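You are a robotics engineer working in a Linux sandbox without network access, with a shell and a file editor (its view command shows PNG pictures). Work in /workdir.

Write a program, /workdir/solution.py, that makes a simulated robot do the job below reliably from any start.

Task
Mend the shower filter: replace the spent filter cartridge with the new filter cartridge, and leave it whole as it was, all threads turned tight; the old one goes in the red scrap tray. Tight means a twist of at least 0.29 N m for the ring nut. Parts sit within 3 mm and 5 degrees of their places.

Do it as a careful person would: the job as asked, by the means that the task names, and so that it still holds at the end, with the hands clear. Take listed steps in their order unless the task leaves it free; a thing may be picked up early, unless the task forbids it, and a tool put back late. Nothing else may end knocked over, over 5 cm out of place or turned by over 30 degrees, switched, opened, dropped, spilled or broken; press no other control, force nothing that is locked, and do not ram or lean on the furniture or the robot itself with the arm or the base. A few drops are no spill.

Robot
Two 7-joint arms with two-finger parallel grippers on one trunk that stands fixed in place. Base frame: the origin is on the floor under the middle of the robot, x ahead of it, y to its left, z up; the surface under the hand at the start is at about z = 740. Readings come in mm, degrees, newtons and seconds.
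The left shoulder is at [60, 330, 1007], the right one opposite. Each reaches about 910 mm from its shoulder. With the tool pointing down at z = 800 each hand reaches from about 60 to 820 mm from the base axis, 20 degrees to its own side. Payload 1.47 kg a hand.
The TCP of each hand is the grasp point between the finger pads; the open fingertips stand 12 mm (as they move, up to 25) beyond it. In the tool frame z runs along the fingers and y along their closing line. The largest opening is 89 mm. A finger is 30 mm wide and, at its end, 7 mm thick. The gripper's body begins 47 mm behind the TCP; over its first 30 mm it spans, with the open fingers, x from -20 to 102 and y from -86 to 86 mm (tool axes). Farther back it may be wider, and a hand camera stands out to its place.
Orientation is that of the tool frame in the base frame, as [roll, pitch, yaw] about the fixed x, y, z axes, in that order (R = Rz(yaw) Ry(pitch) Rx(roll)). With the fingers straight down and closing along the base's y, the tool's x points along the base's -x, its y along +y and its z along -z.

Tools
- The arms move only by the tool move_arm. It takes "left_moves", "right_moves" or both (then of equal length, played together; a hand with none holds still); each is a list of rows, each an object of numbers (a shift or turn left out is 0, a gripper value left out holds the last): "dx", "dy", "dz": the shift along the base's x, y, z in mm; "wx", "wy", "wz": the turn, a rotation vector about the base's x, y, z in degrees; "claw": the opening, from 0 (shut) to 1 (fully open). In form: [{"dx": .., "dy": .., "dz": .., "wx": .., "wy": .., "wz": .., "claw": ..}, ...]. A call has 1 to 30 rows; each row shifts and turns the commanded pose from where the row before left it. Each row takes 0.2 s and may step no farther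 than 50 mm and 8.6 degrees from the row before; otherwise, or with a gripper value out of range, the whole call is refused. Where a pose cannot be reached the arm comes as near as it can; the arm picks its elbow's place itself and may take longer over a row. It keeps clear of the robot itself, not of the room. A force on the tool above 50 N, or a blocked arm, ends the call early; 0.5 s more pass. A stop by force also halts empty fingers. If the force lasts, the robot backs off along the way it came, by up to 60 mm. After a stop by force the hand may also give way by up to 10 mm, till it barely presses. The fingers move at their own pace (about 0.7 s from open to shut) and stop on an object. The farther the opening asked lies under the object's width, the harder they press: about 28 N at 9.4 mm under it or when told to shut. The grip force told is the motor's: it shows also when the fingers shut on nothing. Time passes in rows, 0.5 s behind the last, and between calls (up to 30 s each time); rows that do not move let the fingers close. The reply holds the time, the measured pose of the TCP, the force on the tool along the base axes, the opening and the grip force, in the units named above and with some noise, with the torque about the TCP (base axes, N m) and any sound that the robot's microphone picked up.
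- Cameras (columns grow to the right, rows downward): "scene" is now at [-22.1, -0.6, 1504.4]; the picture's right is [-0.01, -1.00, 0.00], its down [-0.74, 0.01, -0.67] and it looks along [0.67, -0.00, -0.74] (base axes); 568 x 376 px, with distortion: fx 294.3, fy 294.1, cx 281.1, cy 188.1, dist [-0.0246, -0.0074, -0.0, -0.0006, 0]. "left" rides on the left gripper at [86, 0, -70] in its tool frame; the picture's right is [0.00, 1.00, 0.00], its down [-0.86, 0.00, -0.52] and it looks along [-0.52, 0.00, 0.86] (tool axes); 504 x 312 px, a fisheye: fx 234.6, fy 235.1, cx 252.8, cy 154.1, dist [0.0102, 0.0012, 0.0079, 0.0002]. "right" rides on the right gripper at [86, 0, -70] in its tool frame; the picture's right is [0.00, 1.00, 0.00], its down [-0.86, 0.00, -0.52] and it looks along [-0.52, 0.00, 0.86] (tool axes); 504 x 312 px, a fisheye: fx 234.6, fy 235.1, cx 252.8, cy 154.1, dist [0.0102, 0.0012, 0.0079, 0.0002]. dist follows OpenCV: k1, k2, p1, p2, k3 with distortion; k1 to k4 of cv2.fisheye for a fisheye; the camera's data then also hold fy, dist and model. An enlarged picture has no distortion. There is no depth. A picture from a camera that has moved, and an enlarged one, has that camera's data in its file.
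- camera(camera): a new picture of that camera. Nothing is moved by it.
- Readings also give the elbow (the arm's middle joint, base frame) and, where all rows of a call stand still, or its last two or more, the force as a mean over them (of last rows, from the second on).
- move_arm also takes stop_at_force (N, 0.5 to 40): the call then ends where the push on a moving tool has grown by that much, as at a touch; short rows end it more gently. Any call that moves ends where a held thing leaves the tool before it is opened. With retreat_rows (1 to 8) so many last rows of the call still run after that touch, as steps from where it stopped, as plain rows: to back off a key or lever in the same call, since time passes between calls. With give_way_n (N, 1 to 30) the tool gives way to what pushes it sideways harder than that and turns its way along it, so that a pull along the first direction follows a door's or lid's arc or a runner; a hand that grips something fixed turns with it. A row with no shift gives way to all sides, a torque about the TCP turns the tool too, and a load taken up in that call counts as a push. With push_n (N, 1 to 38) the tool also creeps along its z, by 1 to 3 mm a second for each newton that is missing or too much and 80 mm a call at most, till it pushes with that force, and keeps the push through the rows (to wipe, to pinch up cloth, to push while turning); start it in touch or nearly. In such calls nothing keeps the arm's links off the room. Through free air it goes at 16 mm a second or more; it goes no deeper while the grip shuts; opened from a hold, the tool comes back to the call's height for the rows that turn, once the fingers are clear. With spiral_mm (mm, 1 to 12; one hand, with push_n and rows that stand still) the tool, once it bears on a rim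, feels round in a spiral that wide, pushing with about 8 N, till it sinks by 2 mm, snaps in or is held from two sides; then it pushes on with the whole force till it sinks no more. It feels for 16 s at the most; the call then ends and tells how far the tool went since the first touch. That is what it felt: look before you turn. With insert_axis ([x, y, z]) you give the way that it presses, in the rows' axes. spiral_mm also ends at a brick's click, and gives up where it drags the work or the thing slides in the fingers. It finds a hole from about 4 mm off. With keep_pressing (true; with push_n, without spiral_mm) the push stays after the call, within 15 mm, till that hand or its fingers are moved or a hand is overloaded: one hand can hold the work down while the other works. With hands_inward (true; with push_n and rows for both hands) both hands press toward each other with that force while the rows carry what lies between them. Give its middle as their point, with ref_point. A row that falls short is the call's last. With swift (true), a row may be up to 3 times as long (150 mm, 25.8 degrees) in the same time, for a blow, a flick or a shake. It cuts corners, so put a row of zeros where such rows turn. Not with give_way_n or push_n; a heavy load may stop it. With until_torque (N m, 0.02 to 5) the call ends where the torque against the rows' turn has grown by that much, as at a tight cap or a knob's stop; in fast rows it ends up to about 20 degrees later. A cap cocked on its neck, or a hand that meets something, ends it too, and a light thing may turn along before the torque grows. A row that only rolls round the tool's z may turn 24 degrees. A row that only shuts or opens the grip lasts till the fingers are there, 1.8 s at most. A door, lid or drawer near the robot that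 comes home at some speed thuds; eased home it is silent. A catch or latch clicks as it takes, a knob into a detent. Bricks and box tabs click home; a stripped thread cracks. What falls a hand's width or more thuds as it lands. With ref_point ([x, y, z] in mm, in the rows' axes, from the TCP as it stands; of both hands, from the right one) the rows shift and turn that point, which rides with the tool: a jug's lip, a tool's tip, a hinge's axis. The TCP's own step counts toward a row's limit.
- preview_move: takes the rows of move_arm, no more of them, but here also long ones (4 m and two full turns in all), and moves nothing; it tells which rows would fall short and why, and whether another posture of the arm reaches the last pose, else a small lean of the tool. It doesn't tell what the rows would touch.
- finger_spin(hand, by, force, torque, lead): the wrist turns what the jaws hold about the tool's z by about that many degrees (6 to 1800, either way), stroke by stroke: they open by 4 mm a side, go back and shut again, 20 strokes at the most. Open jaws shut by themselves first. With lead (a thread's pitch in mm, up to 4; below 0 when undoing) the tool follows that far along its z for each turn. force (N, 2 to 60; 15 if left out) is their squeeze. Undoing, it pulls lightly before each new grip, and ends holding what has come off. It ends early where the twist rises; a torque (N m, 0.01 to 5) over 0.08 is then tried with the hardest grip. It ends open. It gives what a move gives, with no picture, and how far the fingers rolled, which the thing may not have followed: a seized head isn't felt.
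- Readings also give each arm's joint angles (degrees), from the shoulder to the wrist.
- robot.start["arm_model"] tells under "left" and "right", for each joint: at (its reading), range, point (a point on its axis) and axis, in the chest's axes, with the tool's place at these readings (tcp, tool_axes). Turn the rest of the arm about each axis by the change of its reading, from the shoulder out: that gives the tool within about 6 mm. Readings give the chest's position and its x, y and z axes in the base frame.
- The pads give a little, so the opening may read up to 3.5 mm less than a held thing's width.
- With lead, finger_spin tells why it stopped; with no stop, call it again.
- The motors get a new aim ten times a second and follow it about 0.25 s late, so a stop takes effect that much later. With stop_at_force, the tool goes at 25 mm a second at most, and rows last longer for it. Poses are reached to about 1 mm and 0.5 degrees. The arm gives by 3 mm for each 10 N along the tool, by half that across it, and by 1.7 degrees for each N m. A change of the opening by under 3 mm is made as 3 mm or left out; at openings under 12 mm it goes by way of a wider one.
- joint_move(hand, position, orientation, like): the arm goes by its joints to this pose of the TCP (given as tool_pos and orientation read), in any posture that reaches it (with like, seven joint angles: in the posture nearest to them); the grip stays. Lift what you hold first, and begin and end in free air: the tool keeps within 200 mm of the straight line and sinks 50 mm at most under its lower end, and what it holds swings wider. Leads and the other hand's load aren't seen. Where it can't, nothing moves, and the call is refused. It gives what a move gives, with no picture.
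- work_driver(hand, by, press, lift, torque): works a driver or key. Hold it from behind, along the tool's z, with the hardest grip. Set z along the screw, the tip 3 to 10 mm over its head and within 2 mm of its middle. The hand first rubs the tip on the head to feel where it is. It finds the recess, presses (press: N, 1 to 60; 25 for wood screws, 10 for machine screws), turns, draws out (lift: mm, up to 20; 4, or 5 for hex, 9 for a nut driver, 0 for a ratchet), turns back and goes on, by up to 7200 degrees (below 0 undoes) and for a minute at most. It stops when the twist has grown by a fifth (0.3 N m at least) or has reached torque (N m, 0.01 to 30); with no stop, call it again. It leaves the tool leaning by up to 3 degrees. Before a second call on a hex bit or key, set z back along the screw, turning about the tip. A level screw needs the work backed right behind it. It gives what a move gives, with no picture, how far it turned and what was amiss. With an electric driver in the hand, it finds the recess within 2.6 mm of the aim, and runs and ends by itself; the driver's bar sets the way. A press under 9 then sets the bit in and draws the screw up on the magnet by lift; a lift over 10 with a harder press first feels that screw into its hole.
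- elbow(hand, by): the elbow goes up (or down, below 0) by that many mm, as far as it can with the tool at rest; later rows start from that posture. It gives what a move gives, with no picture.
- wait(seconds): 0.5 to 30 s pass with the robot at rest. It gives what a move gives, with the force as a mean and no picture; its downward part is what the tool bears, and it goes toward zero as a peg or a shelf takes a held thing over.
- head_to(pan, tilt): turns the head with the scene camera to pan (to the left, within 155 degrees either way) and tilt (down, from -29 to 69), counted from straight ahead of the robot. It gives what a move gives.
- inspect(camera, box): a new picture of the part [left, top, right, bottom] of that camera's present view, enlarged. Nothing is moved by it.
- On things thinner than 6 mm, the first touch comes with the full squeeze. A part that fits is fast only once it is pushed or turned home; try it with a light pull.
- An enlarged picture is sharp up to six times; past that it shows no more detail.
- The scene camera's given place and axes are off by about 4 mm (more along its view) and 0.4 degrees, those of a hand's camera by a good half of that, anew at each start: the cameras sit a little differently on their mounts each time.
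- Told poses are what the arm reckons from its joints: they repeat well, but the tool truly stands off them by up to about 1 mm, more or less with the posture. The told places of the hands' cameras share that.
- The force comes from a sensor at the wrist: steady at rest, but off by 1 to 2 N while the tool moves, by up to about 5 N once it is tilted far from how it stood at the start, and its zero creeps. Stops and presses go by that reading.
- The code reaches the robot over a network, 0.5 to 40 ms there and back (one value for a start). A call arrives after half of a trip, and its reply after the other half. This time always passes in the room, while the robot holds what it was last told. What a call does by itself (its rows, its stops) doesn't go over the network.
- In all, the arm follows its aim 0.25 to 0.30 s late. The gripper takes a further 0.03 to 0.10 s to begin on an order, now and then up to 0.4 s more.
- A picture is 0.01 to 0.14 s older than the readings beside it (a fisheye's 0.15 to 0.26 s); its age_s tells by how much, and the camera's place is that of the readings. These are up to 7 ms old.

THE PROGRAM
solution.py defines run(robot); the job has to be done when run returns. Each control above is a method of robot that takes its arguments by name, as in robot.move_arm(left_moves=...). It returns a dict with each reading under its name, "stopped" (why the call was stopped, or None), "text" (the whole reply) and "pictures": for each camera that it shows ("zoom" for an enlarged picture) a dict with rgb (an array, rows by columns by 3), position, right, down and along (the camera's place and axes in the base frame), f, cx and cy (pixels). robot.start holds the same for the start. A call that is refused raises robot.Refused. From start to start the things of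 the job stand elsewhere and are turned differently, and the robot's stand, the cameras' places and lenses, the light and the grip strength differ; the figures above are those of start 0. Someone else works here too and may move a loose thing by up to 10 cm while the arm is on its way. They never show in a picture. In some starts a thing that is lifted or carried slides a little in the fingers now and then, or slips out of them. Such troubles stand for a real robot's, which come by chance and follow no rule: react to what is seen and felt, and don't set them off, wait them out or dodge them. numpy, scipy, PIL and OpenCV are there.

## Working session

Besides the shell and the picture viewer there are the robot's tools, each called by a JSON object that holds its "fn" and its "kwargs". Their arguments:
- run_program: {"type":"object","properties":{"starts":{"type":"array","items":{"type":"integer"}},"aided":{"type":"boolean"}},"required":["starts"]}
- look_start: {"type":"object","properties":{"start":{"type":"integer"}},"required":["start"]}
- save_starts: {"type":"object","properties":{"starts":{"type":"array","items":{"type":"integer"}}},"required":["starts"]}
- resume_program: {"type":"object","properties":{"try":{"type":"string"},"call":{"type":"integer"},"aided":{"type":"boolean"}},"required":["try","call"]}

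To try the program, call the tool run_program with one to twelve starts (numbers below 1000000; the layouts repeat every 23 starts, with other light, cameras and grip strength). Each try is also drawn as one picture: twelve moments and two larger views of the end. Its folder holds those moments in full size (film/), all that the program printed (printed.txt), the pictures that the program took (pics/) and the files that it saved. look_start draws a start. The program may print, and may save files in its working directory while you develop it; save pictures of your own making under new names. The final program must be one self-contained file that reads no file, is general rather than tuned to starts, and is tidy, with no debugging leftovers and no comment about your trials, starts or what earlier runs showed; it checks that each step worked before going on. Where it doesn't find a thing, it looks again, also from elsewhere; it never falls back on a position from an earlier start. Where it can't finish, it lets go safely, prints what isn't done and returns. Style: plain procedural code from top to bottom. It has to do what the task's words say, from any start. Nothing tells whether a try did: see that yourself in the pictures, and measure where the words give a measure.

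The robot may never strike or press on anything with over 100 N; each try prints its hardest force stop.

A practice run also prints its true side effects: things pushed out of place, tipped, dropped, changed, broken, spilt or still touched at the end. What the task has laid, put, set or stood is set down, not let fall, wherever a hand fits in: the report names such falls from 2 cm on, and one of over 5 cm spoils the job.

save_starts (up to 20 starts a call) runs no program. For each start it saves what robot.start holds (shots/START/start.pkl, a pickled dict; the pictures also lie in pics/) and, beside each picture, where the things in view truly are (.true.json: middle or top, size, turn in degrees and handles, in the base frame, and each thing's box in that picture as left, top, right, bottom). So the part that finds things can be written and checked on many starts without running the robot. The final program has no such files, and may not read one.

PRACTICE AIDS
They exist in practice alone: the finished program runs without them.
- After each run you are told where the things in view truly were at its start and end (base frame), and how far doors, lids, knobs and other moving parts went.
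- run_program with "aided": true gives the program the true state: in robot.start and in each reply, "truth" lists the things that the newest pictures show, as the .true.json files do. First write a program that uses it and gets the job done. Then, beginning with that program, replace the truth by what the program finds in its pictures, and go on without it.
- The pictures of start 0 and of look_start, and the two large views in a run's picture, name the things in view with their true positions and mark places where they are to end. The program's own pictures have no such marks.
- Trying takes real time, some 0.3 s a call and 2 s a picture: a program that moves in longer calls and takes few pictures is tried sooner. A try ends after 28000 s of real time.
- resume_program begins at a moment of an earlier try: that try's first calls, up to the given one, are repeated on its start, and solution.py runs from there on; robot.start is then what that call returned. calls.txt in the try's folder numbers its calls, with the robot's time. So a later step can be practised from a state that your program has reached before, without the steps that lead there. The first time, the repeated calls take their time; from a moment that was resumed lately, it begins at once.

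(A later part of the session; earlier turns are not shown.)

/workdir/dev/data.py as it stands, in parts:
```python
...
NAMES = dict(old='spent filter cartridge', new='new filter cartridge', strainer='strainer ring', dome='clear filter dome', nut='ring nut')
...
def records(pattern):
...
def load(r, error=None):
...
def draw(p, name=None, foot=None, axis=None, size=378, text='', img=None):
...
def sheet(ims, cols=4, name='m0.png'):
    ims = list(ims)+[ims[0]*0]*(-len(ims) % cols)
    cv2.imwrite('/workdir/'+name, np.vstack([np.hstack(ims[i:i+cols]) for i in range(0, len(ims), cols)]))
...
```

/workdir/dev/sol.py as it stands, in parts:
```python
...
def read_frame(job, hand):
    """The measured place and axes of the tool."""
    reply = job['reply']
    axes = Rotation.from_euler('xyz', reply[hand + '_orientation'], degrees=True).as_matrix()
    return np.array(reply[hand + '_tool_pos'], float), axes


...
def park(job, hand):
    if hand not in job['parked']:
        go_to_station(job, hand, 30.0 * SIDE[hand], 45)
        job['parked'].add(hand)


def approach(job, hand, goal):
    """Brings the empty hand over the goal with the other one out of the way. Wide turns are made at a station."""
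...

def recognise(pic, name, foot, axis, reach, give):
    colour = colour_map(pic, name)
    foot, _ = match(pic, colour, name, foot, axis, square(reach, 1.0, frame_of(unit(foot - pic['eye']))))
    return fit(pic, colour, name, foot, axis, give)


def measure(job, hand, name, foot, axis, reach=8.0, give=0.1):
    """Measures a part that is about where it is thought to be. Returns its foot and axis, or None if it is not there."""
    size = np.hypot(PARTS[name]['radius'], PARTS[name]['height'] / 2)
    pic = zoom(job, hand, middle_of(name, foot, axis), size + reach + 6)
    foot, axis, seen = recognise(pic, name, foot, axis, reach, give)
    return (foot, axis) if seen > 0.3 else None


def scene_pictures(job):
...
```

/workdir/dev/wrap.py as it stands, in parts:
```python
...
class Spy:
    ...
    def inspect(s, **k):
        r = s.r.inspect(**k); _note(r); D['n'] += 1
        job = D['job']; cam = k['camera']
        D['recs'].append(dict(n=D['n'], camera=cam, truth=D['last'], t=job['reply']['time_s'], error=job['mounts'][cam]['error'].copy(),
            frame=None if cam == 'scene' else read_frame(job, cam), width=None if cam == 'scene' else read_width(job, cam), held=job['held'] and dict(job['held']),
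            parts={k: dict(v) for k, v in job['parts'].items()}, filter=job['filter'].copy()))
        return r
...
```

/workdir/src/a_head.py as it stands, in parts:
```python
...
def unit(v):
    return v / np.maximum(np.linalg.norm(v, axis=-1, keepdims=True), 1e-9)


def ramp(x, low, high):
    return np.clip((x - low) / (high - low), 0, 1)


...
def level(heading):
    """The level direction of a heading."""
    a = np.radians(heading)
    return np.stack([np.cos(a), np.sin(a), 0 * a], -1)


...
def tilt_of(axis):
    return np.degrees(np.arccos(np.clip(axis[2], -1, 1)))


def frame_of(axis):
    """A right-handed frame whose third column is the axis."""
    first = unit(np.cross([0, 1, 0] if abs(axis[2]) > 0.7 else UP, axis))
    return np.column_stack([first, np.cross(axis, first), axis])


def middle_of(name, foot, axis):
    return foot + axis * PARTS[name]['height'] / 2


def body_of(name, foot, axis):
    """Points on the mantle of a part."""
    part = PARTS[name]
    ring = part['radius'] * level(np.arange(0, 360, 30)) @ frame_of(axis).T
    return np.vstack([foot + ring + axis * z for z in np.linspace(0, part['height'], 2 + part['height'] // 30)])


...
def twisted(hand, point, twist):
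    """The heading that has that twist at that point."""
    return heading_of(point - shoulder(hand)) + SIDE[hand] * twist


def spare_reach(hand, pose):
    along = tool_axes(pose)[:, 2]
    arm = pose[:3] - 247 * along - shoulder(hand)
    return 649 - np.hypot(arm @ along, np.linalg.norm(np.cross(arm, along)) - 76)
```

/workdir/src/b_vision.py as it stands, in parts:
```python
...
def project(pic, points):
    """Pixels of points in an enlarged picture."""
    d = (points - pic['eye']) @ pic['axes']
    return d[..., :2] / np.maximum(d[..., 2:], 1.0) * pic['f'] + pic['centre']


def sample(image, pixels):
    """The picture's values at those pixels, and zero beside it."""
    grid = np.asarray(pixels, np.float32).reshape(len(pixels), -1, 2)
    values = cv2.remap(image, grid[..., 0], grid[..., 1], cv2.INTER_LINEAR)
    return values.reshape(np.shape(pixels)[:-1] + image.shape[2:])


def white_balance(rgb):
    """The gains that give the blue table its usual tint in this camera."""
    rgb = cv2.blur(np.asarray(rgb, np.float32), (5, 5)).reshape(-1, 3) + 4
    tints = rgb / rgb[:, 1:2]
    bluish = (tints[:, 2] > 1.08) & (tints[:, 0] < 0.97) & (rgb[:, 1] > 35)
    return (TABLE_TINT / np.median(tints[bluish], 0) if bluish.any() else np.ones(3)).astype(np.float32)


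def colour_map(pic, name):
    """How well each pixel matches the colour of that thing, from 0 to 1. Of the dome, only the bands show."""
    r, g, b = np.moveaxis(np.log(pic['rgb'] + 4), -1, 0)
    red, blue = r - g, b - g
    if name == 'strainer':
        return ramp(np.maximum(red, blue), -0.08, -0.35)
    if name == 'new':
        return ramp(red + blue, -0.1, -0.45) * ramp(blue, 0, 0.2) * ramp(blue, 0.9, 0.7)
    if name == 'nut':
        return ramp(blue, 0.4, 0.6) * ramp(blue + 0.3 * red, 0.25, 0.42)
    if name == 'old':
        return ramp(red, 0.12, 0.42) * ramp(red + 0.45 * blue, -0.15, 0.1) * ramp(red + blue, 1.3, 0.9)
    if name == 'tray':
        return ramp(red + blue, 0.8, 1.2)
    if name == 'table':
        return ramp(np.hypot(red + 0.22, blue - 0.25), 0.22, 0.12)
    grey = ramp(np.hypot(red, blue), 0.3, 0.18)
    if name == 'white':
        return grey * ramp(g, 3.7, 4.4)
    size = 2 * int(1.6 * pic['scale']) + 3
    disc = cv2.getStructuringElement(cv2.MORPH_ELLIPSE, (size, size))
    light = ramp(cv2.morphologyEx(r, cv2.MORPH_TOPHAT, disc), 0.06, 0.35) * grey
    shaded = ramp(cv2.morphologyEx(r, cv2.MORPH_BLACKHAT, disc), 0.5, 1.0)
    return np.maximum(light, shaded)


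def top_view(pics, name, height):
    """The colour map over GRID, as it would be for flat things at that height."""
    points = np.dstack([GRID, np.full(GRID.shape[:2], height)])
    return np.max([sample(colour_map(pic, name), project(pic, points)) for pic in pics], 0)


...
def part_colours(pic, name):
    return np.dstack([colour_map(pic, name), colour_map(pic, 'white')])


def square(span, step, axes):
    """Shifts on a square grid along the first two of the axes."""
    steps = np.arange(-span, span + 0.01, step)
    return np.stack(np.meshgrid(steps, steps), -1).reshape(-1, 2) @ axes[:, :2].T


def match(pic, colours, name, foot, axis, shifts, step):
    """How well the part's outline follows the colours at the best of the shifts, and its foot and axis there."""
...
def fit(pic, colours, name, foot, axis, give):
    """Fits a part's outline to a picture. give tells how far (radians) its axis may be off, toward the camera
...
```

```bash
cd /workdir && sed -n '/unscrew/,/screw_on/p' runs/018_start0/log.txt | grep -v JOINTS | cut -c1-200
```

```text
unscrew t=43 right -72 -12
   #12 r nut seen 0.81 [ 659.5 -100.1  898.5] tilt 0.7 moved [ 1.8  0.1 -0.3] | true [658.0, -100.0, 907.0] tilt 0 err [ 1.4 -0.1  0.5]
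   #13 r nut seen 0.79 [531.7  20.1 759. ] tilt 0.8 moved [1.7 0.3 0.3] | true [530.0, 20.0, 767.0] tilt 0 err [1.6 0.1 1. ]
lower t=414 [522.1  20.6 770.2  -6.3  44.9] twist 44 now [522.1  20.4 788.1  -6.4  44.9] held [15.1  0.3 26.3]
let_go t=417 [522.5  21.7 769.9  -5.9  44.9]
   #14 r nut seen 0.53 [532.2  20.7 740.9] tilt 2.4 moved [ 1.8 -0.5  0.3] | true [531.0, 21.0, 749.0] tilt 0 err [1.2 0.1 0.9]
pick_up t=420 dome right [650.8 -96.8 852.  -21.9  35. ] twist 43 hold 54
   #15 r dome seen 0.65 [ 659.2 -100.2  788.7] tilt 0.7 moved [ 1.2 -0.5  1.8] | true [658.0, -100.0, 832.0] tilt 0 err [ 0.8 -0.6  3.2]
   #16 r dome seen 0.78 [ 659.8 -101.2  788.2] tilt 0.9 moved [ 1.8 -1.2  2.7] | true [658.0, -100.0, 832.0] tilt 0 err [ 2.2 -0.6  2.7]
   #17 r dome seen 0.59 [ 660.1 -100.8  891.2] tilt 1.9 moved [ 1.8 -1.   2.6] | true [659.0, -100.0, 936.0] tilt 0 err [ 2.6 -0.6  1.6]
   #18 r dome seen 0.82 [ 431.6 -220.3  760.2] tilt 0.5 moved [ 1.4 -0.6  1.7] | true [430.0, -220.0, 805.0] tilt 0 err [ 1.7 -0.7  1.7]
lower t=441 [ 421.8 -216.   805.2  -26.4   34.9] twist 44 now [ 421.2 -216.5  822.7  -26.2   35. ] held [29.3  0.1 57.9]
let_go t=444 [ 423.1 -216.   805.   -26.3   35.2]
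   #19 r dome seen 0.72 [ 434.6 -221.8  739.6] tilt 1.4 moved [ 2.9 -1.9 -1.1] | true [431.0, -220.0, 786.0] tilt 0 err [ 2.7 -1.1  0.1]
pick_up t=447 strainer right [650.3 -96.6 887.4 -21.9  35. ] twist 44 hold 18
   #20 r strainer seen 1.00 [658.2 -99.9 855.8] tilt 0.3 moved [ 0.2 -0.2 -0.1] | true [658.0, -100.0, 862.0] tilt 0 err [0.2 0.1 0.8]
   #21 r strainer seen 0.72 [ 658.9 -100.2  855.5] tilt 0.9 moved [ 0.9 -0.2  0.5] | true [658.0, -100.0, 862.0] tilt 0 err [ 1.  -0.1  0.5]
   #22 r strainer seen 0.63 [ 660.7 -101.3  882.9] tilt 2.3 moved [ 2.6 -1.4 -0.6] | true [658.0, -100.0, 891.0] tilt 0 err [ 2.9 -1.3 -1.1]
   #23 r strainer seen 0.69 [429.2 140.2 759.9] tilt 0.2 moved [-0.3  0.2  0.7] | true [430.0, 140.0, 766.0] tilt 0 err [-0.8  0.2  0.9]
lower t=466 [421.5 138.7 772.7   8.8  35.4] twist 44 now [421.5 138.6 791.1   8.5  35.7] held [11.4  0.  30.9]
let_go t=469 [421.  139.2 771.8   9.   35.3]
   #24 r strainer seen 0.95 [430.2 140.2 740.4] tilt 0.9 moved [ 0.7 -0.2  0.4] | true [430.0, 140.0, 747.0] tilt 0 err [0.1 0.2 0.4]
pick_up t=473 old left [ 649.7 -100.8  847.8    7.3   35. ] twist 43 hold 42
   #25 l old seen 0.79 [657.9 -99.7 793.9] tilt 3.2 moved [-0.2  0.1  0. ] | true [658.0, -100.0, 829.0] tilt 0 err [-2.1  0.1  0.9]
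   #26 l old seen 0.51 [657.9 -99.6 793.9] tilt 1.6 moved [-0.1  0.4  0.9] | true [658.0, -100.0, 829.0] tilt 0 err [-1.   0.6  0.9]
   #27 l old seen 0.41 [657.3 -99.5 813.6] tilt 7.2 moved [ -0.6   0.3 -10.3] | true [658.0, -100.0, 829.0] tilt 0 err [-5.2 -0.  20.3]
   #28 l old seen 0.59 [695.1 162.3 760.2] tilt 3.1 moved [-1.5  0.2  1.4] | true [697.0, 163.0, 795.0] tilt 0 err [-3.7 -1.5  1.2]
lower t=502 [688.  157.4 829.7  28.2  35. ] twist 44 now [688.1 157.5 843.8  28.   35. ] held [41.   0.3 74.8]
let_go t=505 [687.9 157.  829.1  28.4  35.2]
   #29 l old seen 0.66 [695.6 161.1 745.5] tilt 1.1 moved [-0.5 -0.7  1.2] | true [696.0, 161.0, 780.0] tilt 0 err [-1.  -0.1  1.5]
pick_up t=508 new right [ 533.1 -117.2  793.9  -19.4   35. ] twist 44 hold 42
   #30 r new seen 0.83 [ 541.5 -120.8  741.2] tilt 1.5 moved [ 0.5 -0.8  1.2] | true [541.0, -120.0, 776.0] tilt 0 err [-0.4 -0.4  1.2]
   #31 r new seen 0.46 [ 542.9 -121.   740.9] tilt 3.6 moved [ 1.9 -1.   0.9] | true [541.0, -120.0, 776.0] tilt 0 err [-0.4 -0.8  0.8]
   #32 r new seen 0.44 [ 542.6 -120.2  759.6] tilt 2.8 moved [ 2.  -0.7  0.9] | true [541.0, -119.0, 795.0] tilt 1 err [-0.1 -0.8  0.5]
   #33 r new seen 0.38 [ 660.4 -101.3  824.6] tilt 3.7 moved [ 1.9 -1.2  0.7] | true [659.0, -100.0, 860.0] tilt 0 err [-0.4  0.2  0.5]
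lower t=533 [650.3 -96.6 848.3 -21.9  35.1] twist 44 now [650.3 -97.1 877.7 -22.4  35.5] held [24.5  0.  49.3]
let_go t=537 [650.5 -97.1 847.4 -21.5  35.1]
   #34 r new seen 0.75 [ 659.3 -100.3  794. ] tilt 1.9 moved [ 0.9 -0.4  0.9] | true [659.0, -100.0, 829.0] tilt 0 err [-0.8  0.2  0.9]
pick_up t=540 strainer right [421.2 139.2 771.4   8.9  35. ] twist 44 hold 18
   #35 r strainer seen 0.94 [430.2 140.4 740.6] tilt 0.9 moved [0.7 0.  0.6] | true [430.0, 140.0, 747.0] tilt 0 err [0.1 0.4 0.6]
   #36 r strainer seen 0.97 [429.9 140.2 740.9] tilt 0.2 moved [ 0.4 -0.2  0.9] | true [430.0, 140.0, 747.0] tilt 0 err [-0.1  0.2  0.9]
   #37 r strainer seen 0.68 [429.6 140.2 759.3] tilt 0.5 moved [0.1 0.4 0.8] | true [430.0, 140.0, 765.0] tilt 0 err [-0.4  0.2  1.3]
   #38 r strainer seen 0.65 [ 660.6 -100.6  882.4] tilt 2.4 moved [ 2.  -0.9 -0.8] | true [658.0, -100.0, 890.0] tilt 0 err [ 2.9 -0.6 -0.6]
lower t=564 [650.  -96.5 887.1 -21.9  35. ] twist 44 now [650.3 -96.3 914.6 -21.9  34.8] held [10.8  0.  30.5]
let_go t=568 [650.7 -96.6 886.2 -22.   35.1]
   #39 r strainer seen 0.99 [659.3 -99.5 856.4] tilt 1.0 moved [0.5 0.4 1.3] | true [659.0, -100.0, 862.0] tilt 0 err [0.2 0.5 1.4]
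pick_up t=570 dome right [ 424.  -216.5  804.6  -26.5   35. ] twist 44 hold 54
   #40 r dome seen 0.72 [ 434.3 -221.6  739. ] tilt 1.3 moved [ 3.3 -1.6 -0.5] | true [431.0, -220.0, 786.0] tilt 0 err [ 2.4 -1.1 -0.5]
   #41 r dome seen 0.80 [ 432.5 -221.   742.1] tilt 1.1 moved [ 1.5 -1.   2.6] | true [431.0, -220.0, 786.0] tilt 0 err [ 2.1 -0.4  2.6]
   #42 r dome seen 0.79 [ 432.4 -220.9  761.4] tilt 0.9 moved [ 1.4 -1.   2.9] | true [430.0, -220.0, 806.0] tilt 1 err [ 1.9 -0.3  1.9]
   #43 r dome seen 0.66 [ 660.4 -100.6  888.7] tilt 1.2 moved [ 1.2 -0.2  1.4] | true [659.0, -100.0, 933.0] tilt 0 err [ 2.3 -0.8  2.2]
lower t=591 [652.  -97.2 852.1 -21.9  34.5] twist 43 now [651.8 -96.3 951.3 -21.8  34.5] held [31.5 -0.1 57.5]
let_go t=602 [652.3 -96.8 850.9 -21.9  34.6]
   #44 r dome seen 0.48 [658.3 -94.8 785.1] tilt 2.5 moved [-0.1  4.6 -0.6] | true [659.0, -99.0, 832.0] tilt 0 err [-0.   2.2 -0.5]
pick_up t=605 nut right [522.5  22.  769.   -6.3  45. ] twist 44 hold 20.5
   #45 r nut seen 0.51 [531.4  20.3 741.3] tilt 2.3 moved [ 1.  -0.8  0.7] | true [531.0, 21.0, 749.0] tilt 0 err [ 0.5 -0.3  1.3]
   #46 r nut seen 0.79 [531.6  20.7 740.3] tilt 0.7 moved [ 1.2 -0.5 -0.3] | true [531.0, 21.0, 749.0] tilt 0 err [ 0.7 -0.4  0.3]
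   #47 r nut seen 0.72 [530.7  21.8 758.9] tilt 1.0 moved [ 0.2  0.7 -0.3] | true [531.0, 21.0, 768.0] tilt 0 err [-0.2  0.7 -0.1]
   #48 r nut seen 0.81 [659.1 -99.1 896.9] tilt 1.1 moved [-0.1  0.4  0.5] | true [659.0, -100.0, 905.0] tilt 0 err [-0.   0.9  0.9]
lower t=624 [650.6 -96.7 813.6 -21.9  45. ] twist 43 now [650.1 -96.9 924.5 -22.2  44.7] held [14.3 -0.  25.6]
let_go t=637 [651.3 -96.7 814.2 -22.2  44.9]
   #49 r nut seen 0.43 [ 659.8 -100.5  779.2] tilt 8.4 moved [ 1.2 -0.6 -6.8] | true [658.0, -100.0, 793.0] tilt 0 err [ 3.  -1.  -4.9]
screw_on t=640 right -72 -2
```

```bash
cd /workdir/dev && sed -i "s/'dome': \[(0, 0, 0), (21.2, 0.01, 0).*/'dome': [(0, 0, 0), (21.5, 0.01, 0), (21.5, 18.1, 1), (21.5, 19.9, 0), (21.5, 83, 1), (21.5, 85.3, 0), (0, 93, 0)],/" ../src/b_vision.py && python3 prof.py '01[78]*' dome && python3 - <<'E'
from data import *
R = [r for r in records('018_start0') if r.get('name') == 'dome']
ims = []
for r in [R[i] for i in (0, 3, 4, 6)]:
    p = load(r); col = part_colours(p, 'dome')
    s, f, a = fit(p, col, 'dome', r['foot'], r['axis'], (1e-3, 1e-3))
    ims += [draw(p, size=450, text='#%d' % r['n']), draw(p, 'dome', f, a, size=450, text='%.2f' % s, img=col[..., 0])]
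sheet(ims)
E
```

```text
dome 30 depth/z/seen mean [-0.03 -0.04  0.83] sd [0.77 0.62 0.1 ]
    v 21.5 18.1 1044 dr dz [0.36 0.2 ] mad 0.32
    v 21.5 19.9 924 dr dz [-0.04  0.17] mad 0.32
    v 21.5 83.0 544 dr dz [ 0.34 -0.02] mad 0.31
    v 21.5 85.3 547 dr dz [0.19 0.01] mad 0.37
    side 21.5 1048 dr dz [0.13 0.06] mad 0.32
```

View /workdir/m0.png

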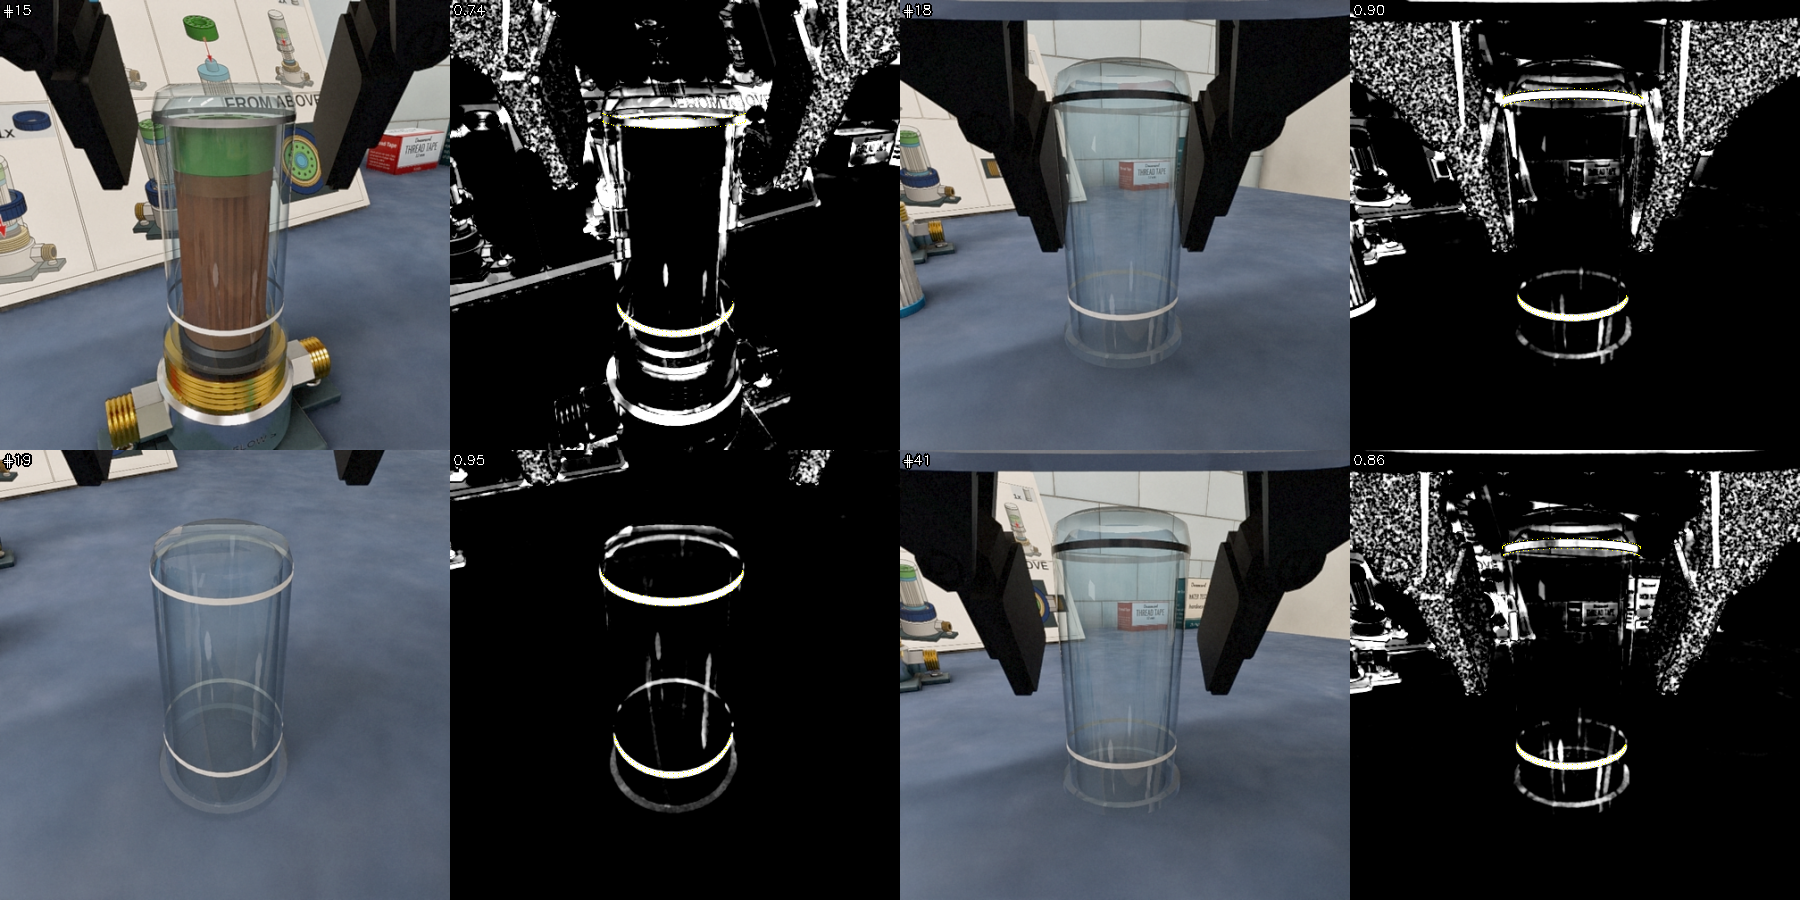

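```bash
cd /workdir/dev && python3 - <<'E'
from data import *
GRID = np.stack(np.meshgrid(np.arange(150, 1150, 3.0), np.arange(-650, 650, 3.0), indexing='ij'), -1)
ims = []
for s in (0, 2, 7, 9):
    R = [r for r in records('018_start%d' % s) if r['camera'] == 'scene'][:2]
    pics = [load(r) for r in R]
    pts = np.dstack([GRID, np.full(GRID.shape[:2], 740.)])
    rgb = np.max([sample(p['raw'].copy(), project(p, pts)) for p in pics], 0)
    t = np.max([sample(colour_map(p, 'table'), project(p, pts)) for p in pics], 0)
    ims += [rgb[::-1, ::-1, ::-1], np.dstack([t*255]*3).astype(np.uint8)[::-1, ::-1]]
sheet(ims)
E
```

```text
(no output)
```

View /workdir/m0.png

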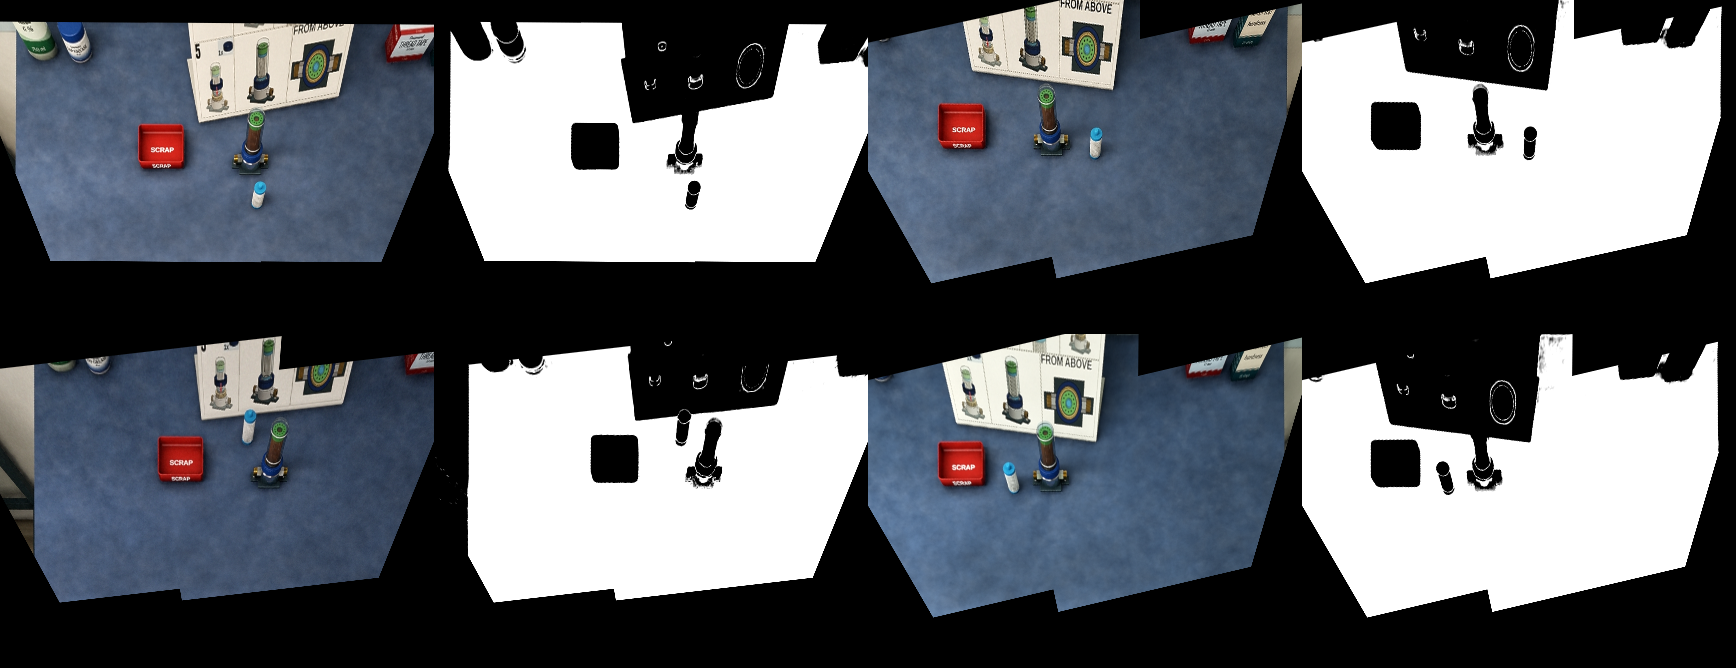

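```bash
cd /workdir && python3 - <<'E'
s = open('src/b_vision.py').read()
s = s.replace("""    'dome': [(0, 0, 0), (21.5, 0.01, 0), (21.5, 18.1, 1), (21.5, 19.9, 0), (21.5, 83, 1), (21.5, 85.3, 0), (0, 93, 0)],""",
"""    'dome': [(0, 0, 0), (21.7, 0.01, 0), (21.7, 18.2, 1), (21.7, 20, 0), (21.7, 83, 1), (21.7, 85.3, 0), (0, 93, 0)],""")
s = s.replace("""    light = ramp(cv2.morphologyEx(r, cv2.MORPH_TOPHAT, disc), 0.06, 0.35) * grey
    shaded = ramp(cv2.morphologyEx(r, cv2.MORPH_BLACKHAT, disc), 0.5, 1.0)
    return np.maximum(light, shaded)""",
"""    around = cv2.morphologyEx(r, cv2.MORPH_CLOSE, disc)
    light = ramp(r - cv2.morphologyEx(r, cv2.MORPH_OPEN, disc), 0.06, 0.35) * grey
    return np.maximum(light, ramp(around - r, 0.5, 1.0)) * ramp(around, 3.2, 3.8)""")
s += '''

def recognise(pic, name, foot, axis, reach, give):
    """The best fit near a pose, as in fit. The axis is kept unless another one fits clearly better."""
    colours, middle = part_colours(pic, name), middle_of(name, foot, axis)
    shifts = square(reach, 1.5, frame_of(unit(middle - pic['eye'])))
    fits = []
    for pitch, free in ((0, False), (0, True), (-14, True), (14, True))[:4 if give else 1]:
        turned = Rotation.from_rotvec(pitch * pic['axes'][:, 0], degrees=True).apply(axis)
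        _, *start = match(pic, colours, name, middle - turned * PARTS[name]['height'] / 2, turned, shifts, 1.0)
        fits.append(fit(pic, colours, name, *start, give if free else (0.001, 0.001)))
    best = max(fits, key=lambda found: found[0])
    return best if best[0] > 1.15 * fits[0][0] + 0.03 else fits[0]
'''
open('src/b_vision.py','w').write(s)
E
cat > dev/ev.py <<'E'
from data import *
R = [r for r in records(sys.argv[1]) if r.get('name') and r['camera'] != 'scene' and r['truth'].get(NAMES[r['name']])]
final = {}
for r in R: final[r['run'], r['camera']] = r['error']
acc = {}; bad = []; t0 = time.time()
for r in R:
    name = r['name']; t = r['truth'][NAMES[name]]
    if len(sys.argv) > 2 and name not in sys.argv[2:]: continue
    if not r['error'].any(): continue
    p = load(r, final[r['run'], r['camera']])
    s, f, a = recognise(p, name, r['foot'], r['axis'], 8, (0.15, 0.001) if r['held'] else (0.15, 0.15))
    e = middle_of(name, f, a)-t['centre']; dt = abs(tilt_of(a)-t['tilt'])
    acc.setdefault((name, bool(r['held'])), []).append([s, np.hypot(*e[:2]), e[2], dt])
    if s < .4 or np.linalg.norm(e) > 2.3 or dt > 3:
        print(r['run'], r['n'], name, 'held' if r['held'] else '', '%.2f' % s, e, 'tilt %.1f' % tilt_of(a), t['tilt'], 'prior', middle_of(name, r['foot'], r['axis'])-t['centre'])
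        bad.append(draw(p, name, f, a, size=300, text='%s #%d %.2f' % (r['run'][4:], r['n'], s)))
for k, v in sorted(acc.items()):
    v = np.array(v); print(k, len(v), 'seen min/med %.2f %.2f' % (v[:, 0].min(), np.median(v[:, 0])), 'xy med/max %.1f %.1f' % (np.median(v[:, 1]), v[:, 1].max()), 'z mean/sd %.1f %.1f' % (v[:, 2].mean(), v[:, 2].std()), 'tilt max %.1f' % v[:, 3].max())
print('time per', (time.time()-t0)/len(R))
if bad: sheet(bad[:24], 6)
E
cd dev && python3 ev.py '01[78]*'
```

```text
Traceback (most recent call last):
  File "/workdir/dev/ev.py", line 11, in <module>
    s, f, a = recognise(p, name, r['foot'], r['axis'], 8, (0.15, 0.001) if r['held'] else (0.15, 0.15))
              ~~~~~~~~~^^^^^^^^^^^^^^^^^^^^^^^^^^^^^^^^^^^^^^^^^^^^^^^^^^^^^^^^^^^^^^^^^^^^^^^^^^^^^^^^
  File "sol", line 597, in recognise
TypeError: match() missing 1 required positional argument: 'step'
```

```bash
cd /workdir && cat > src/d_look.py <<'E'


# ---------------------------------------------------------------- looking

def camera_frame(job, camera):
    return (np.zeros(3), np.eye(3)) if camera == 'scene' else read_frame(job, camera)


def camera_mounts(job):
    """Each camera's place, axes and lens: the scene camera's in the base frame, the others' in the tool frame."""
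    mounts = {}
    for camera, pic in job['reply']['pictures'].items():
        place, axes = camera_frame(job, camera)
        mounts[camera] = dict(eye=(pic['position'] - place) @ axes, f=pic['f'], centre=np.array([pic['cx'], pic['cy']]),
                              axes=axes.T @ np.column_stack([pic['right'], pic['down'], pic['along']]),
                              size=np.array(pic['rgb'].shape[1::-1]), error=np.zeros(3), gain=white_balance(pic['rgb']))
    return mounts


def zoom(job, camera, point, radius):
    """An enlarged picture of what lies within that radius of the point. Its scale is in pixels to the mm there."""
    mount, (place, axes) = job['mounts'][camera], camera_frame(job, camera)
    d = ((point - place) @ axes - mount['eye']) @ mount['axes']
    angle = np.arctan2(np.hypot(*d[:2]), d[2])
    pixel = mount['centre'] + mount['f'] * unit(d[:2]) * (np.tan(angle) if camera == 'scene' else angle)
    half = np.clip(mount['f'] * radius / np.linalg.norm(d), 30, mount['size'][1] / 2 - 2)
    pixel = np.clip(pixel, half, mount['size'] - half - 1)
    box = np.r_[pixel - half, pixel + half].astype(int).tolist()
    pic = job['robot'].inspect(camera=camera, box=box)['pictures']['zoom']
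    return dict(rgb=cv2.GaussianBlur(np.asarray(pic['rgb'], np.float32), (0, 0), 0.8) * mount['gain'],
                f=pic['f'], centre=np.array([pic['cx'], pic['cy']]), scale=pic['f'] / np.linalg.norm(d),
                eye=pic['position'] + axes @ mount['error'],
                axes=np.column_stack([pic['right'], pic['down'], pic['along']]))


def measure(job, camera, name, foot, axis, reach=9.0, give=(0.15, 0.15)):
    """Measures a part that is about where it is thought to be. Returns its foot and axis, or None if it is not there."""
    size = np.hypot(PARTS[name]['radius'], PARTS[name]['height'] / 2)
    pic = zoom(job, camera, middle_of(name, foot, axis), size + reach + 6)
    seen, foot, axis = recognise(pic, name, foot, axis, reach, give)
    return (foot, axis) if seen > 0.3 else None


def note_part(job, name, foot, axis):
    """Notes a part's pose, and whether that is on the filter, in the tray or on the table."""
    middle, at = middle_of(name, foot, axis), 'table'
    if np.linalg.norm((middle - job['filter'])[:2]) < 25 and middle[2] > job['filter'][2] + 40:
        at = 'filter'
    elif job['tray'] is not None and np.linalg.norm((middle - job['tray'])[:2]) < 55:
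        at = 'tray'
    job['parts'][name] = dict(at=at, foot=foot, axis=axis)


def look_at(job, hand, name):
    part = job['parts'][name]
    found = measure(job, hand, name, part['foot'], part['axis'])
    if not found:
        part['at'] = 'lost'
        raise RuntimeError(f"the {PARTS[name]['label']} is not where it was")
    note_part(job, name, *found)


def hover_over(job, hand, point, height):
    """Brings the empty hand to where its camera sees the point well. Returns False if that is out of reach."""
    pose = np.r_[point[:2], job['filter'][2] + height, twisted(hand, point, 50), 15]
    pose[:3] -= level(pose[3]) * 0.6 * max(height - 180, 0)
    if spare_reach(hand, pose) < 20:
        return False
    approach(job, hand, pose)
    return True


def nearer_hand(point):
    return 'left' if point[1] > 0 else 'right'


def scene_pictures(job):
    for hand in SIDE:
        park(job, hand)
    return [zoom(job, 'scene', np.array([640.0, y, TABLE_GUESS]), 290) for y in (-200, 200)]


def seat_of(job, name):
    return job['filter'] + UP * PARTS[name]['seat']


def place_filter(job, place):
    job['filter'] = place
    for name in ('old', 'strainer', 'dome', 'nut'):
        job['parts'][name] = dict(at='filter', foot=seat_of(job, name), axis=UP)


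def find_filter(job):
    """Finds the filter by its green, brown and blue one above the other."""
    pics = scene_pictures(job)
    stacked = np.prod([cv2.GaussianBlur(top_view(pics, name, TABLE_GUESS + height), (0, 0), 4)
                       for name, height in (('strainer', 125), ('old', 95), ('nut', 45))], 0)
    if stacked.max() < 0.005:
        raise RuntimeError('the filter was not found')
    place_filter(job, np.r_[GRID.reshape(-1, 2)[stacked.argmax()], TABLE_GUESS])
    map_clutter(job, pics)


def measure_filter(job):
    """Measures the strainer from several sides. That gives the filter's place and each camera's error."""
    rough, equations, values = job['filter'], [], []
    by_scene = measure(job, 'scene', 'strainer', seat_of(job, 'strainer'), UP, 30, None)
    for hand in sorted(SIDE, key=lambda hand: SIDE[hand] * rough[1]):
        for twist, lean in ((25, 40), (45, 15), (85, 30), (50, 35)):
            pose = np.r_[job['filter'] + UP * 195, twisted(hand, job['filter'], twist), lean]
            if spare_reach(hand, pose) > 12:
                approach(job, hand, pose)
                found = measure(job, hand, 'strainer', seat_of(job, 'strainer'), UP, 10 if values else 27, None)
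                if found:
                    turned = -read_frame(job, hand)[1]
                    equations.append(np.hstack([np.eye(3), turned * (hand == 'left'), turned * (hand == 'right')]))
                    values.append(found[0] - UP * PARTS['strainer']['seat'])
                    place_filter(job, values[-1])
    if len(values) < 3:
        raise RuntimeError('the filter could not be measured')
    small_errors = 0.12 * np.eye(9)[3:]
    solution = np.linalg.lstsq(np.vstack([*equations, small_errors]), np.r_[np.ravel(values), np.zeros(6)], rcond=None)[0]
    place_filter(job, solution[:3])
    job['mounts']['left']['error'] += solution[3:6]
    job['mounts']['right']['error'] += solution[6:]
    if by_scene:
        off, ray = seat_of(job, 'strainer') - by_scene[0], unit(by_scene[0] - job['mounts']['scene']['eye'])
        job['mounts']['scene']['error'] += off - ray * (off @ ray)


def disc(radius):
    return cv2.getStructuringElement(cv2.MORPH_ELLIPSE, (2 * radius + 1, 2 * radius + 1))


def find_tray(job, pics):
    """Finds the middle of the red tray. What hides a part of it does not count against it."""
    height, shape = job['filter'][2] + 14, disc(22).astype(np.float32)
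    filled = cv2.filter2D(top_view(pics, 'tray', height) - top_view(pics, 'table', height), -1, shape / shape.sum())
    if filled.max() < 0.3:
        raise RuntimeError('the scrap tray was not found')
    job['tray'] = np.r_[GRID.reshape(-1, 2)[filled.argmax()], job['filter'][2] + 4]


def map_clutter(job, pics):
    """Notes the big things that cover the table, but for the tray and the filter, as a row of tall posts."""
    covered = top_view(pics, 'other', job['filter'][2]) > 0.5
    covered &= np.linalg.norm(GRID - job['filter'][:2], axis=-1) > 75
    covered = cv2.morphologyEx(cv2.medianBlur(covered.astype(np.uint8), 9), cv2.MORPH_OPEN, disc(14))
    inner = cv2.erode(covered, disc(5))
    outlines = cv2.findContours(inner, cv2.RETR_EXTERNAL, cv2.CHAIN_APPROX_NONE)[0]
    job['clutter'] = np.array([(*GRID[row, column], 15, job['filter'][2] + 280)
                               for line in outlines for column, row in line[::7, 0]]).reshape(-1, 4)
    job['open'] = inner == 0


def colour_peaks(job, pics, name):
    """The few points on the open table at which the part's colour shows most."""
    height = job['filter'][2] + 22
    strength = cv2.GaussianBlur(top_view(pics, name, height) * job['open'], (0, 0), 4)
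    peaks = []
    while len(peaks) < 5 and strength.max() > 0.02:
        peaks.append(np.r_[GRID.reshape(-1, 2)[strength.argmax()], height])
        strength[np.linalg.norm(GRID - peaks[-1][:2], axis=-1) < 45] = 0
    return peaks


def identify(job, pic, name, hint):
    """Tries the ways in which a part may rest near the line of sight to the hint. Returns the best as fit does."""
    part, table, eye = PARTS[name], job['filter'][2], pic['eye']
    colours, shifts, half = part_colours(pic, name), square(48, 3.0, np.eye(3)), part['height'] / 2
    ways = [(UP, half), (-UP, half), (UP, part['seat'] + half)]
    ways += [(level(heading), part['radius']) for heading in np.arange(0.0, 360, 15)]
    matches = []
    for axis, height in ways:
        middle = eye + (hint - eye) * (table + height - eye[2]) / (hint[2] - eye[2])
        matches.append(match(pic, colours, name, middle - axis * half, axis, shifts, 2.0))
    fits = [fit(pic, colours, name, foot, axis, (0.001, 0.001) if axis[2] else (0.1, 0.1))
            for _, foot, axis in sorted(matches, key=lambda found: -found[0])[:4]]
    seen, foot, axis = max(fits, key=lambda found: found[0])
    lowest, ray = body_of(name, foot, axis)[:, 2].min(), foot - eye
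    on_filter = np.linalg.norm((foot - job['filter'])[:2]) < 30 and lowest > table + part['seat'] / 2
    return seen, foot + ray * (table + part['seat'] * on_filter - lowest) / ray[2], axis


def search(job, camera, pics, name):
    """Looks closely at where a part was last, at its seat and where its colour shows. Returns whether it was found."""
    part = job['parts'][name]
    last = middle_of(name, part['foot'], part['axis'])
    hints = [last]
    if part['at'] == 'lost':
        hints = [np.r_[last[:2], job['filter'][2] + 22], middle_of(name, seat_of(job, name), UP)]
    for hint in hints + colour_peaks(job, pics, name):
        seen, foot, axis = identify(job, zoom(job, camera, hint, 95), name, hint)
        if seen > 0.4:
            unmoved = np.linalg.norm(middle_of(name, foot, axis) - last) < 8 and abs(axis @ part['axis']) > 0.9
            note_part(job, name, *((part['foot'], part['axis']) if unmoved else (foot, axis)))
            return True
    return False


def find_part(job, pics, name):
    """Finds a loose part with the scene camera or, if it is hidden from that, with the hands' cameras."""
    part = job['parts'][name]
    if search(job, 'scene', pics, name):
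        return
    part['at'] = 'lost'
    for point in (part['foot'], job['filter'] + [60, 0, 0]):
        for hand in SIDE:
            if hover_over(job, hand, point, 280):
                wide = zoom(job, hand, np.r_[point[:2], job['filter'][2]], 300)
                if search(job, hand, [wide], name):
                    return
    raise RuntimeError(f"the {PARTS[name]['label']} was not found")


def take_stock(job):
    """Finds the tray, the clutter and every part that is not on the filter."""
    pics = scene_pictures(job)
    find_tray(job, pics)
    map_clutter(job, pics)
    for name in PARTS:
        if job['parts'][name]['at'] != 'filter':
            scene_pictures(job) if len(job['parked']) < 2 else None
            find_part(job, pics, name)
            if job['parts'][name]['at'] == 'filter':
                hover_over(job, nearer_hand(job['filter']), job['filter'], 180)
                look_at(job, nearer_hand(job['filter']), name)
E
python3 - <<'E'
s = open('/workdir/src/b_vision.py').read()
s = s.replace("""    if name == 'table':
        return ramp(np.hypot(red + 0.22, blue - 0.25), 0.22, 0.12)
""", """    table = ramp(np.hypot(red + 0.22, blue - 0.25), 0.22, 0.12)
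    if name == 'table':
        return table
    if name == 'other':
        return ramp(red + blue, 0.8, 0.6) * (1 - table)
""")
open('/workdir/src/b_vision.py','w').write(s)
E
cd dev && python3 ev.py '01[78]*'
```

```text
017_start3 33 new held 0.36 [ 1.19 -0.92  0.25] tilt 0.1 0 prior [ 0.04 -0.4   0.39]
018_start0 27 old held 0.32 [-0.02  0.5  19.39] tilt 0.3 0 prior [-0.08  0.04 30.9 ]
018_start0 33 new held 0.37 [ 0.48 -0.94  0.43] tilt 0.3 0 prior [-0.69 -0.24 -0.17]
018_start15 34 new held 0.37 [ 0.81 -0.52 -0.31] tilt 0.4 0 prior [-0.51 -0.26 -0.04]
018_start15 35 new held 0.38 [ 1.21 -0.33  0.16] tilt 0.4 1 prior [0.14 0.21 0.44]
018_start15 36 new held 0.38 [ 0.88 -0.29 -0.34] tilt 0.1 0 prior [-0.21  0.09 -0.09]
018_start15 37 new held 0.37 [ 0.86 -0.18 -0.38] tilt 0.3 1 prior [-0.19  0.51 -0.33]
018_start7 30 new held 0.36 [1.23 0.59 0.49] tilt 0.4 0 prior [-0.08  0.61 -0.53]
018_start9 12 nut held 0.51 [ 4.    2.06 -4.75] tilt 24.6 14 prior [-3.53 -0.66 -6.38]
018_start9 13 nut held 0.42 [ 4.48  1.32 -6.26] tilt 1.3 14 prior [-0.09 -0.56 -0.9 ]
018_start9 14 nut held 0.42 [ 5.67  1.59 -7.03] tilt 0.2 14 prior [ 0.09 -0.37 -1.13]
018_start9 15 nut held 0.52 [ 9.73  4.7  -6.05] tilt 23.8 14 prior [-0.17  0.59  0.42]
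018_start9 16 nut held 0.52 [ 7.45  3.54 -5.18] tilt 23.6 14 prior [0.27 0.86 0.77]
018_start9 17 nut held 0.53 [ 8.47  3.2  -5.84] tilt 23.3 14 prior [-0.04 -0.54 -0.24]
('dome', False) 30 seen min/med 0.63 0.83 xy med/max 0.5 1.6 z mean/sd 0.4 0.6 tilt max 1.0
('dome', True) 20 seen min/med 0.47 0.69 xy med/max 0.5 1.3 z mean/sd -0.1 0.4 tilt max 0.8
('new', False) 15 seen min/med 0.47 0.86 xy med/max 1.0 1.7 z mean/sd 0.1 0.4 tilt max 0.4
('new', True) 13 seen min/med 0.36 0.38 xy med/max 0.9 1.5 z mean/sd 0.1 0.4 tilt max 0.7
('nut', False) 20 seen min/med 0.42 0.60 xy med/max 0.6 1.6 z mean/sd 0.4 0.3 tilt max 0.3
('nut', True) 32 seen min/med 0.42 0.72 xy med/max 0.7 10.8 z mean/sd -1.1 2.3 tilt max 13.8
('old', False) 15 seen min/med 0.74 0.84 xy med/max 0.5 1.5 z mean/sd 0.1 0.5 tilt max 0.3
('old', True) 10 seen min/med 0.32 0.54 xy med/max 0.6 1.5 z mean/sd 2.1 5.8 tilt max 0.7
('strainer', False) 31 seen min/med 0.87 0.94 xy med/max 0.5 1.6 z mean/sd 0.3 0.5 tilt max 0.4
('strainer', True) 20 seen min/med 0.57 0.71 xy med/max 0.8 1.2 z mean/sd 0.3 0.5 tilt max 0.9
time per 0.05326201510523619
```

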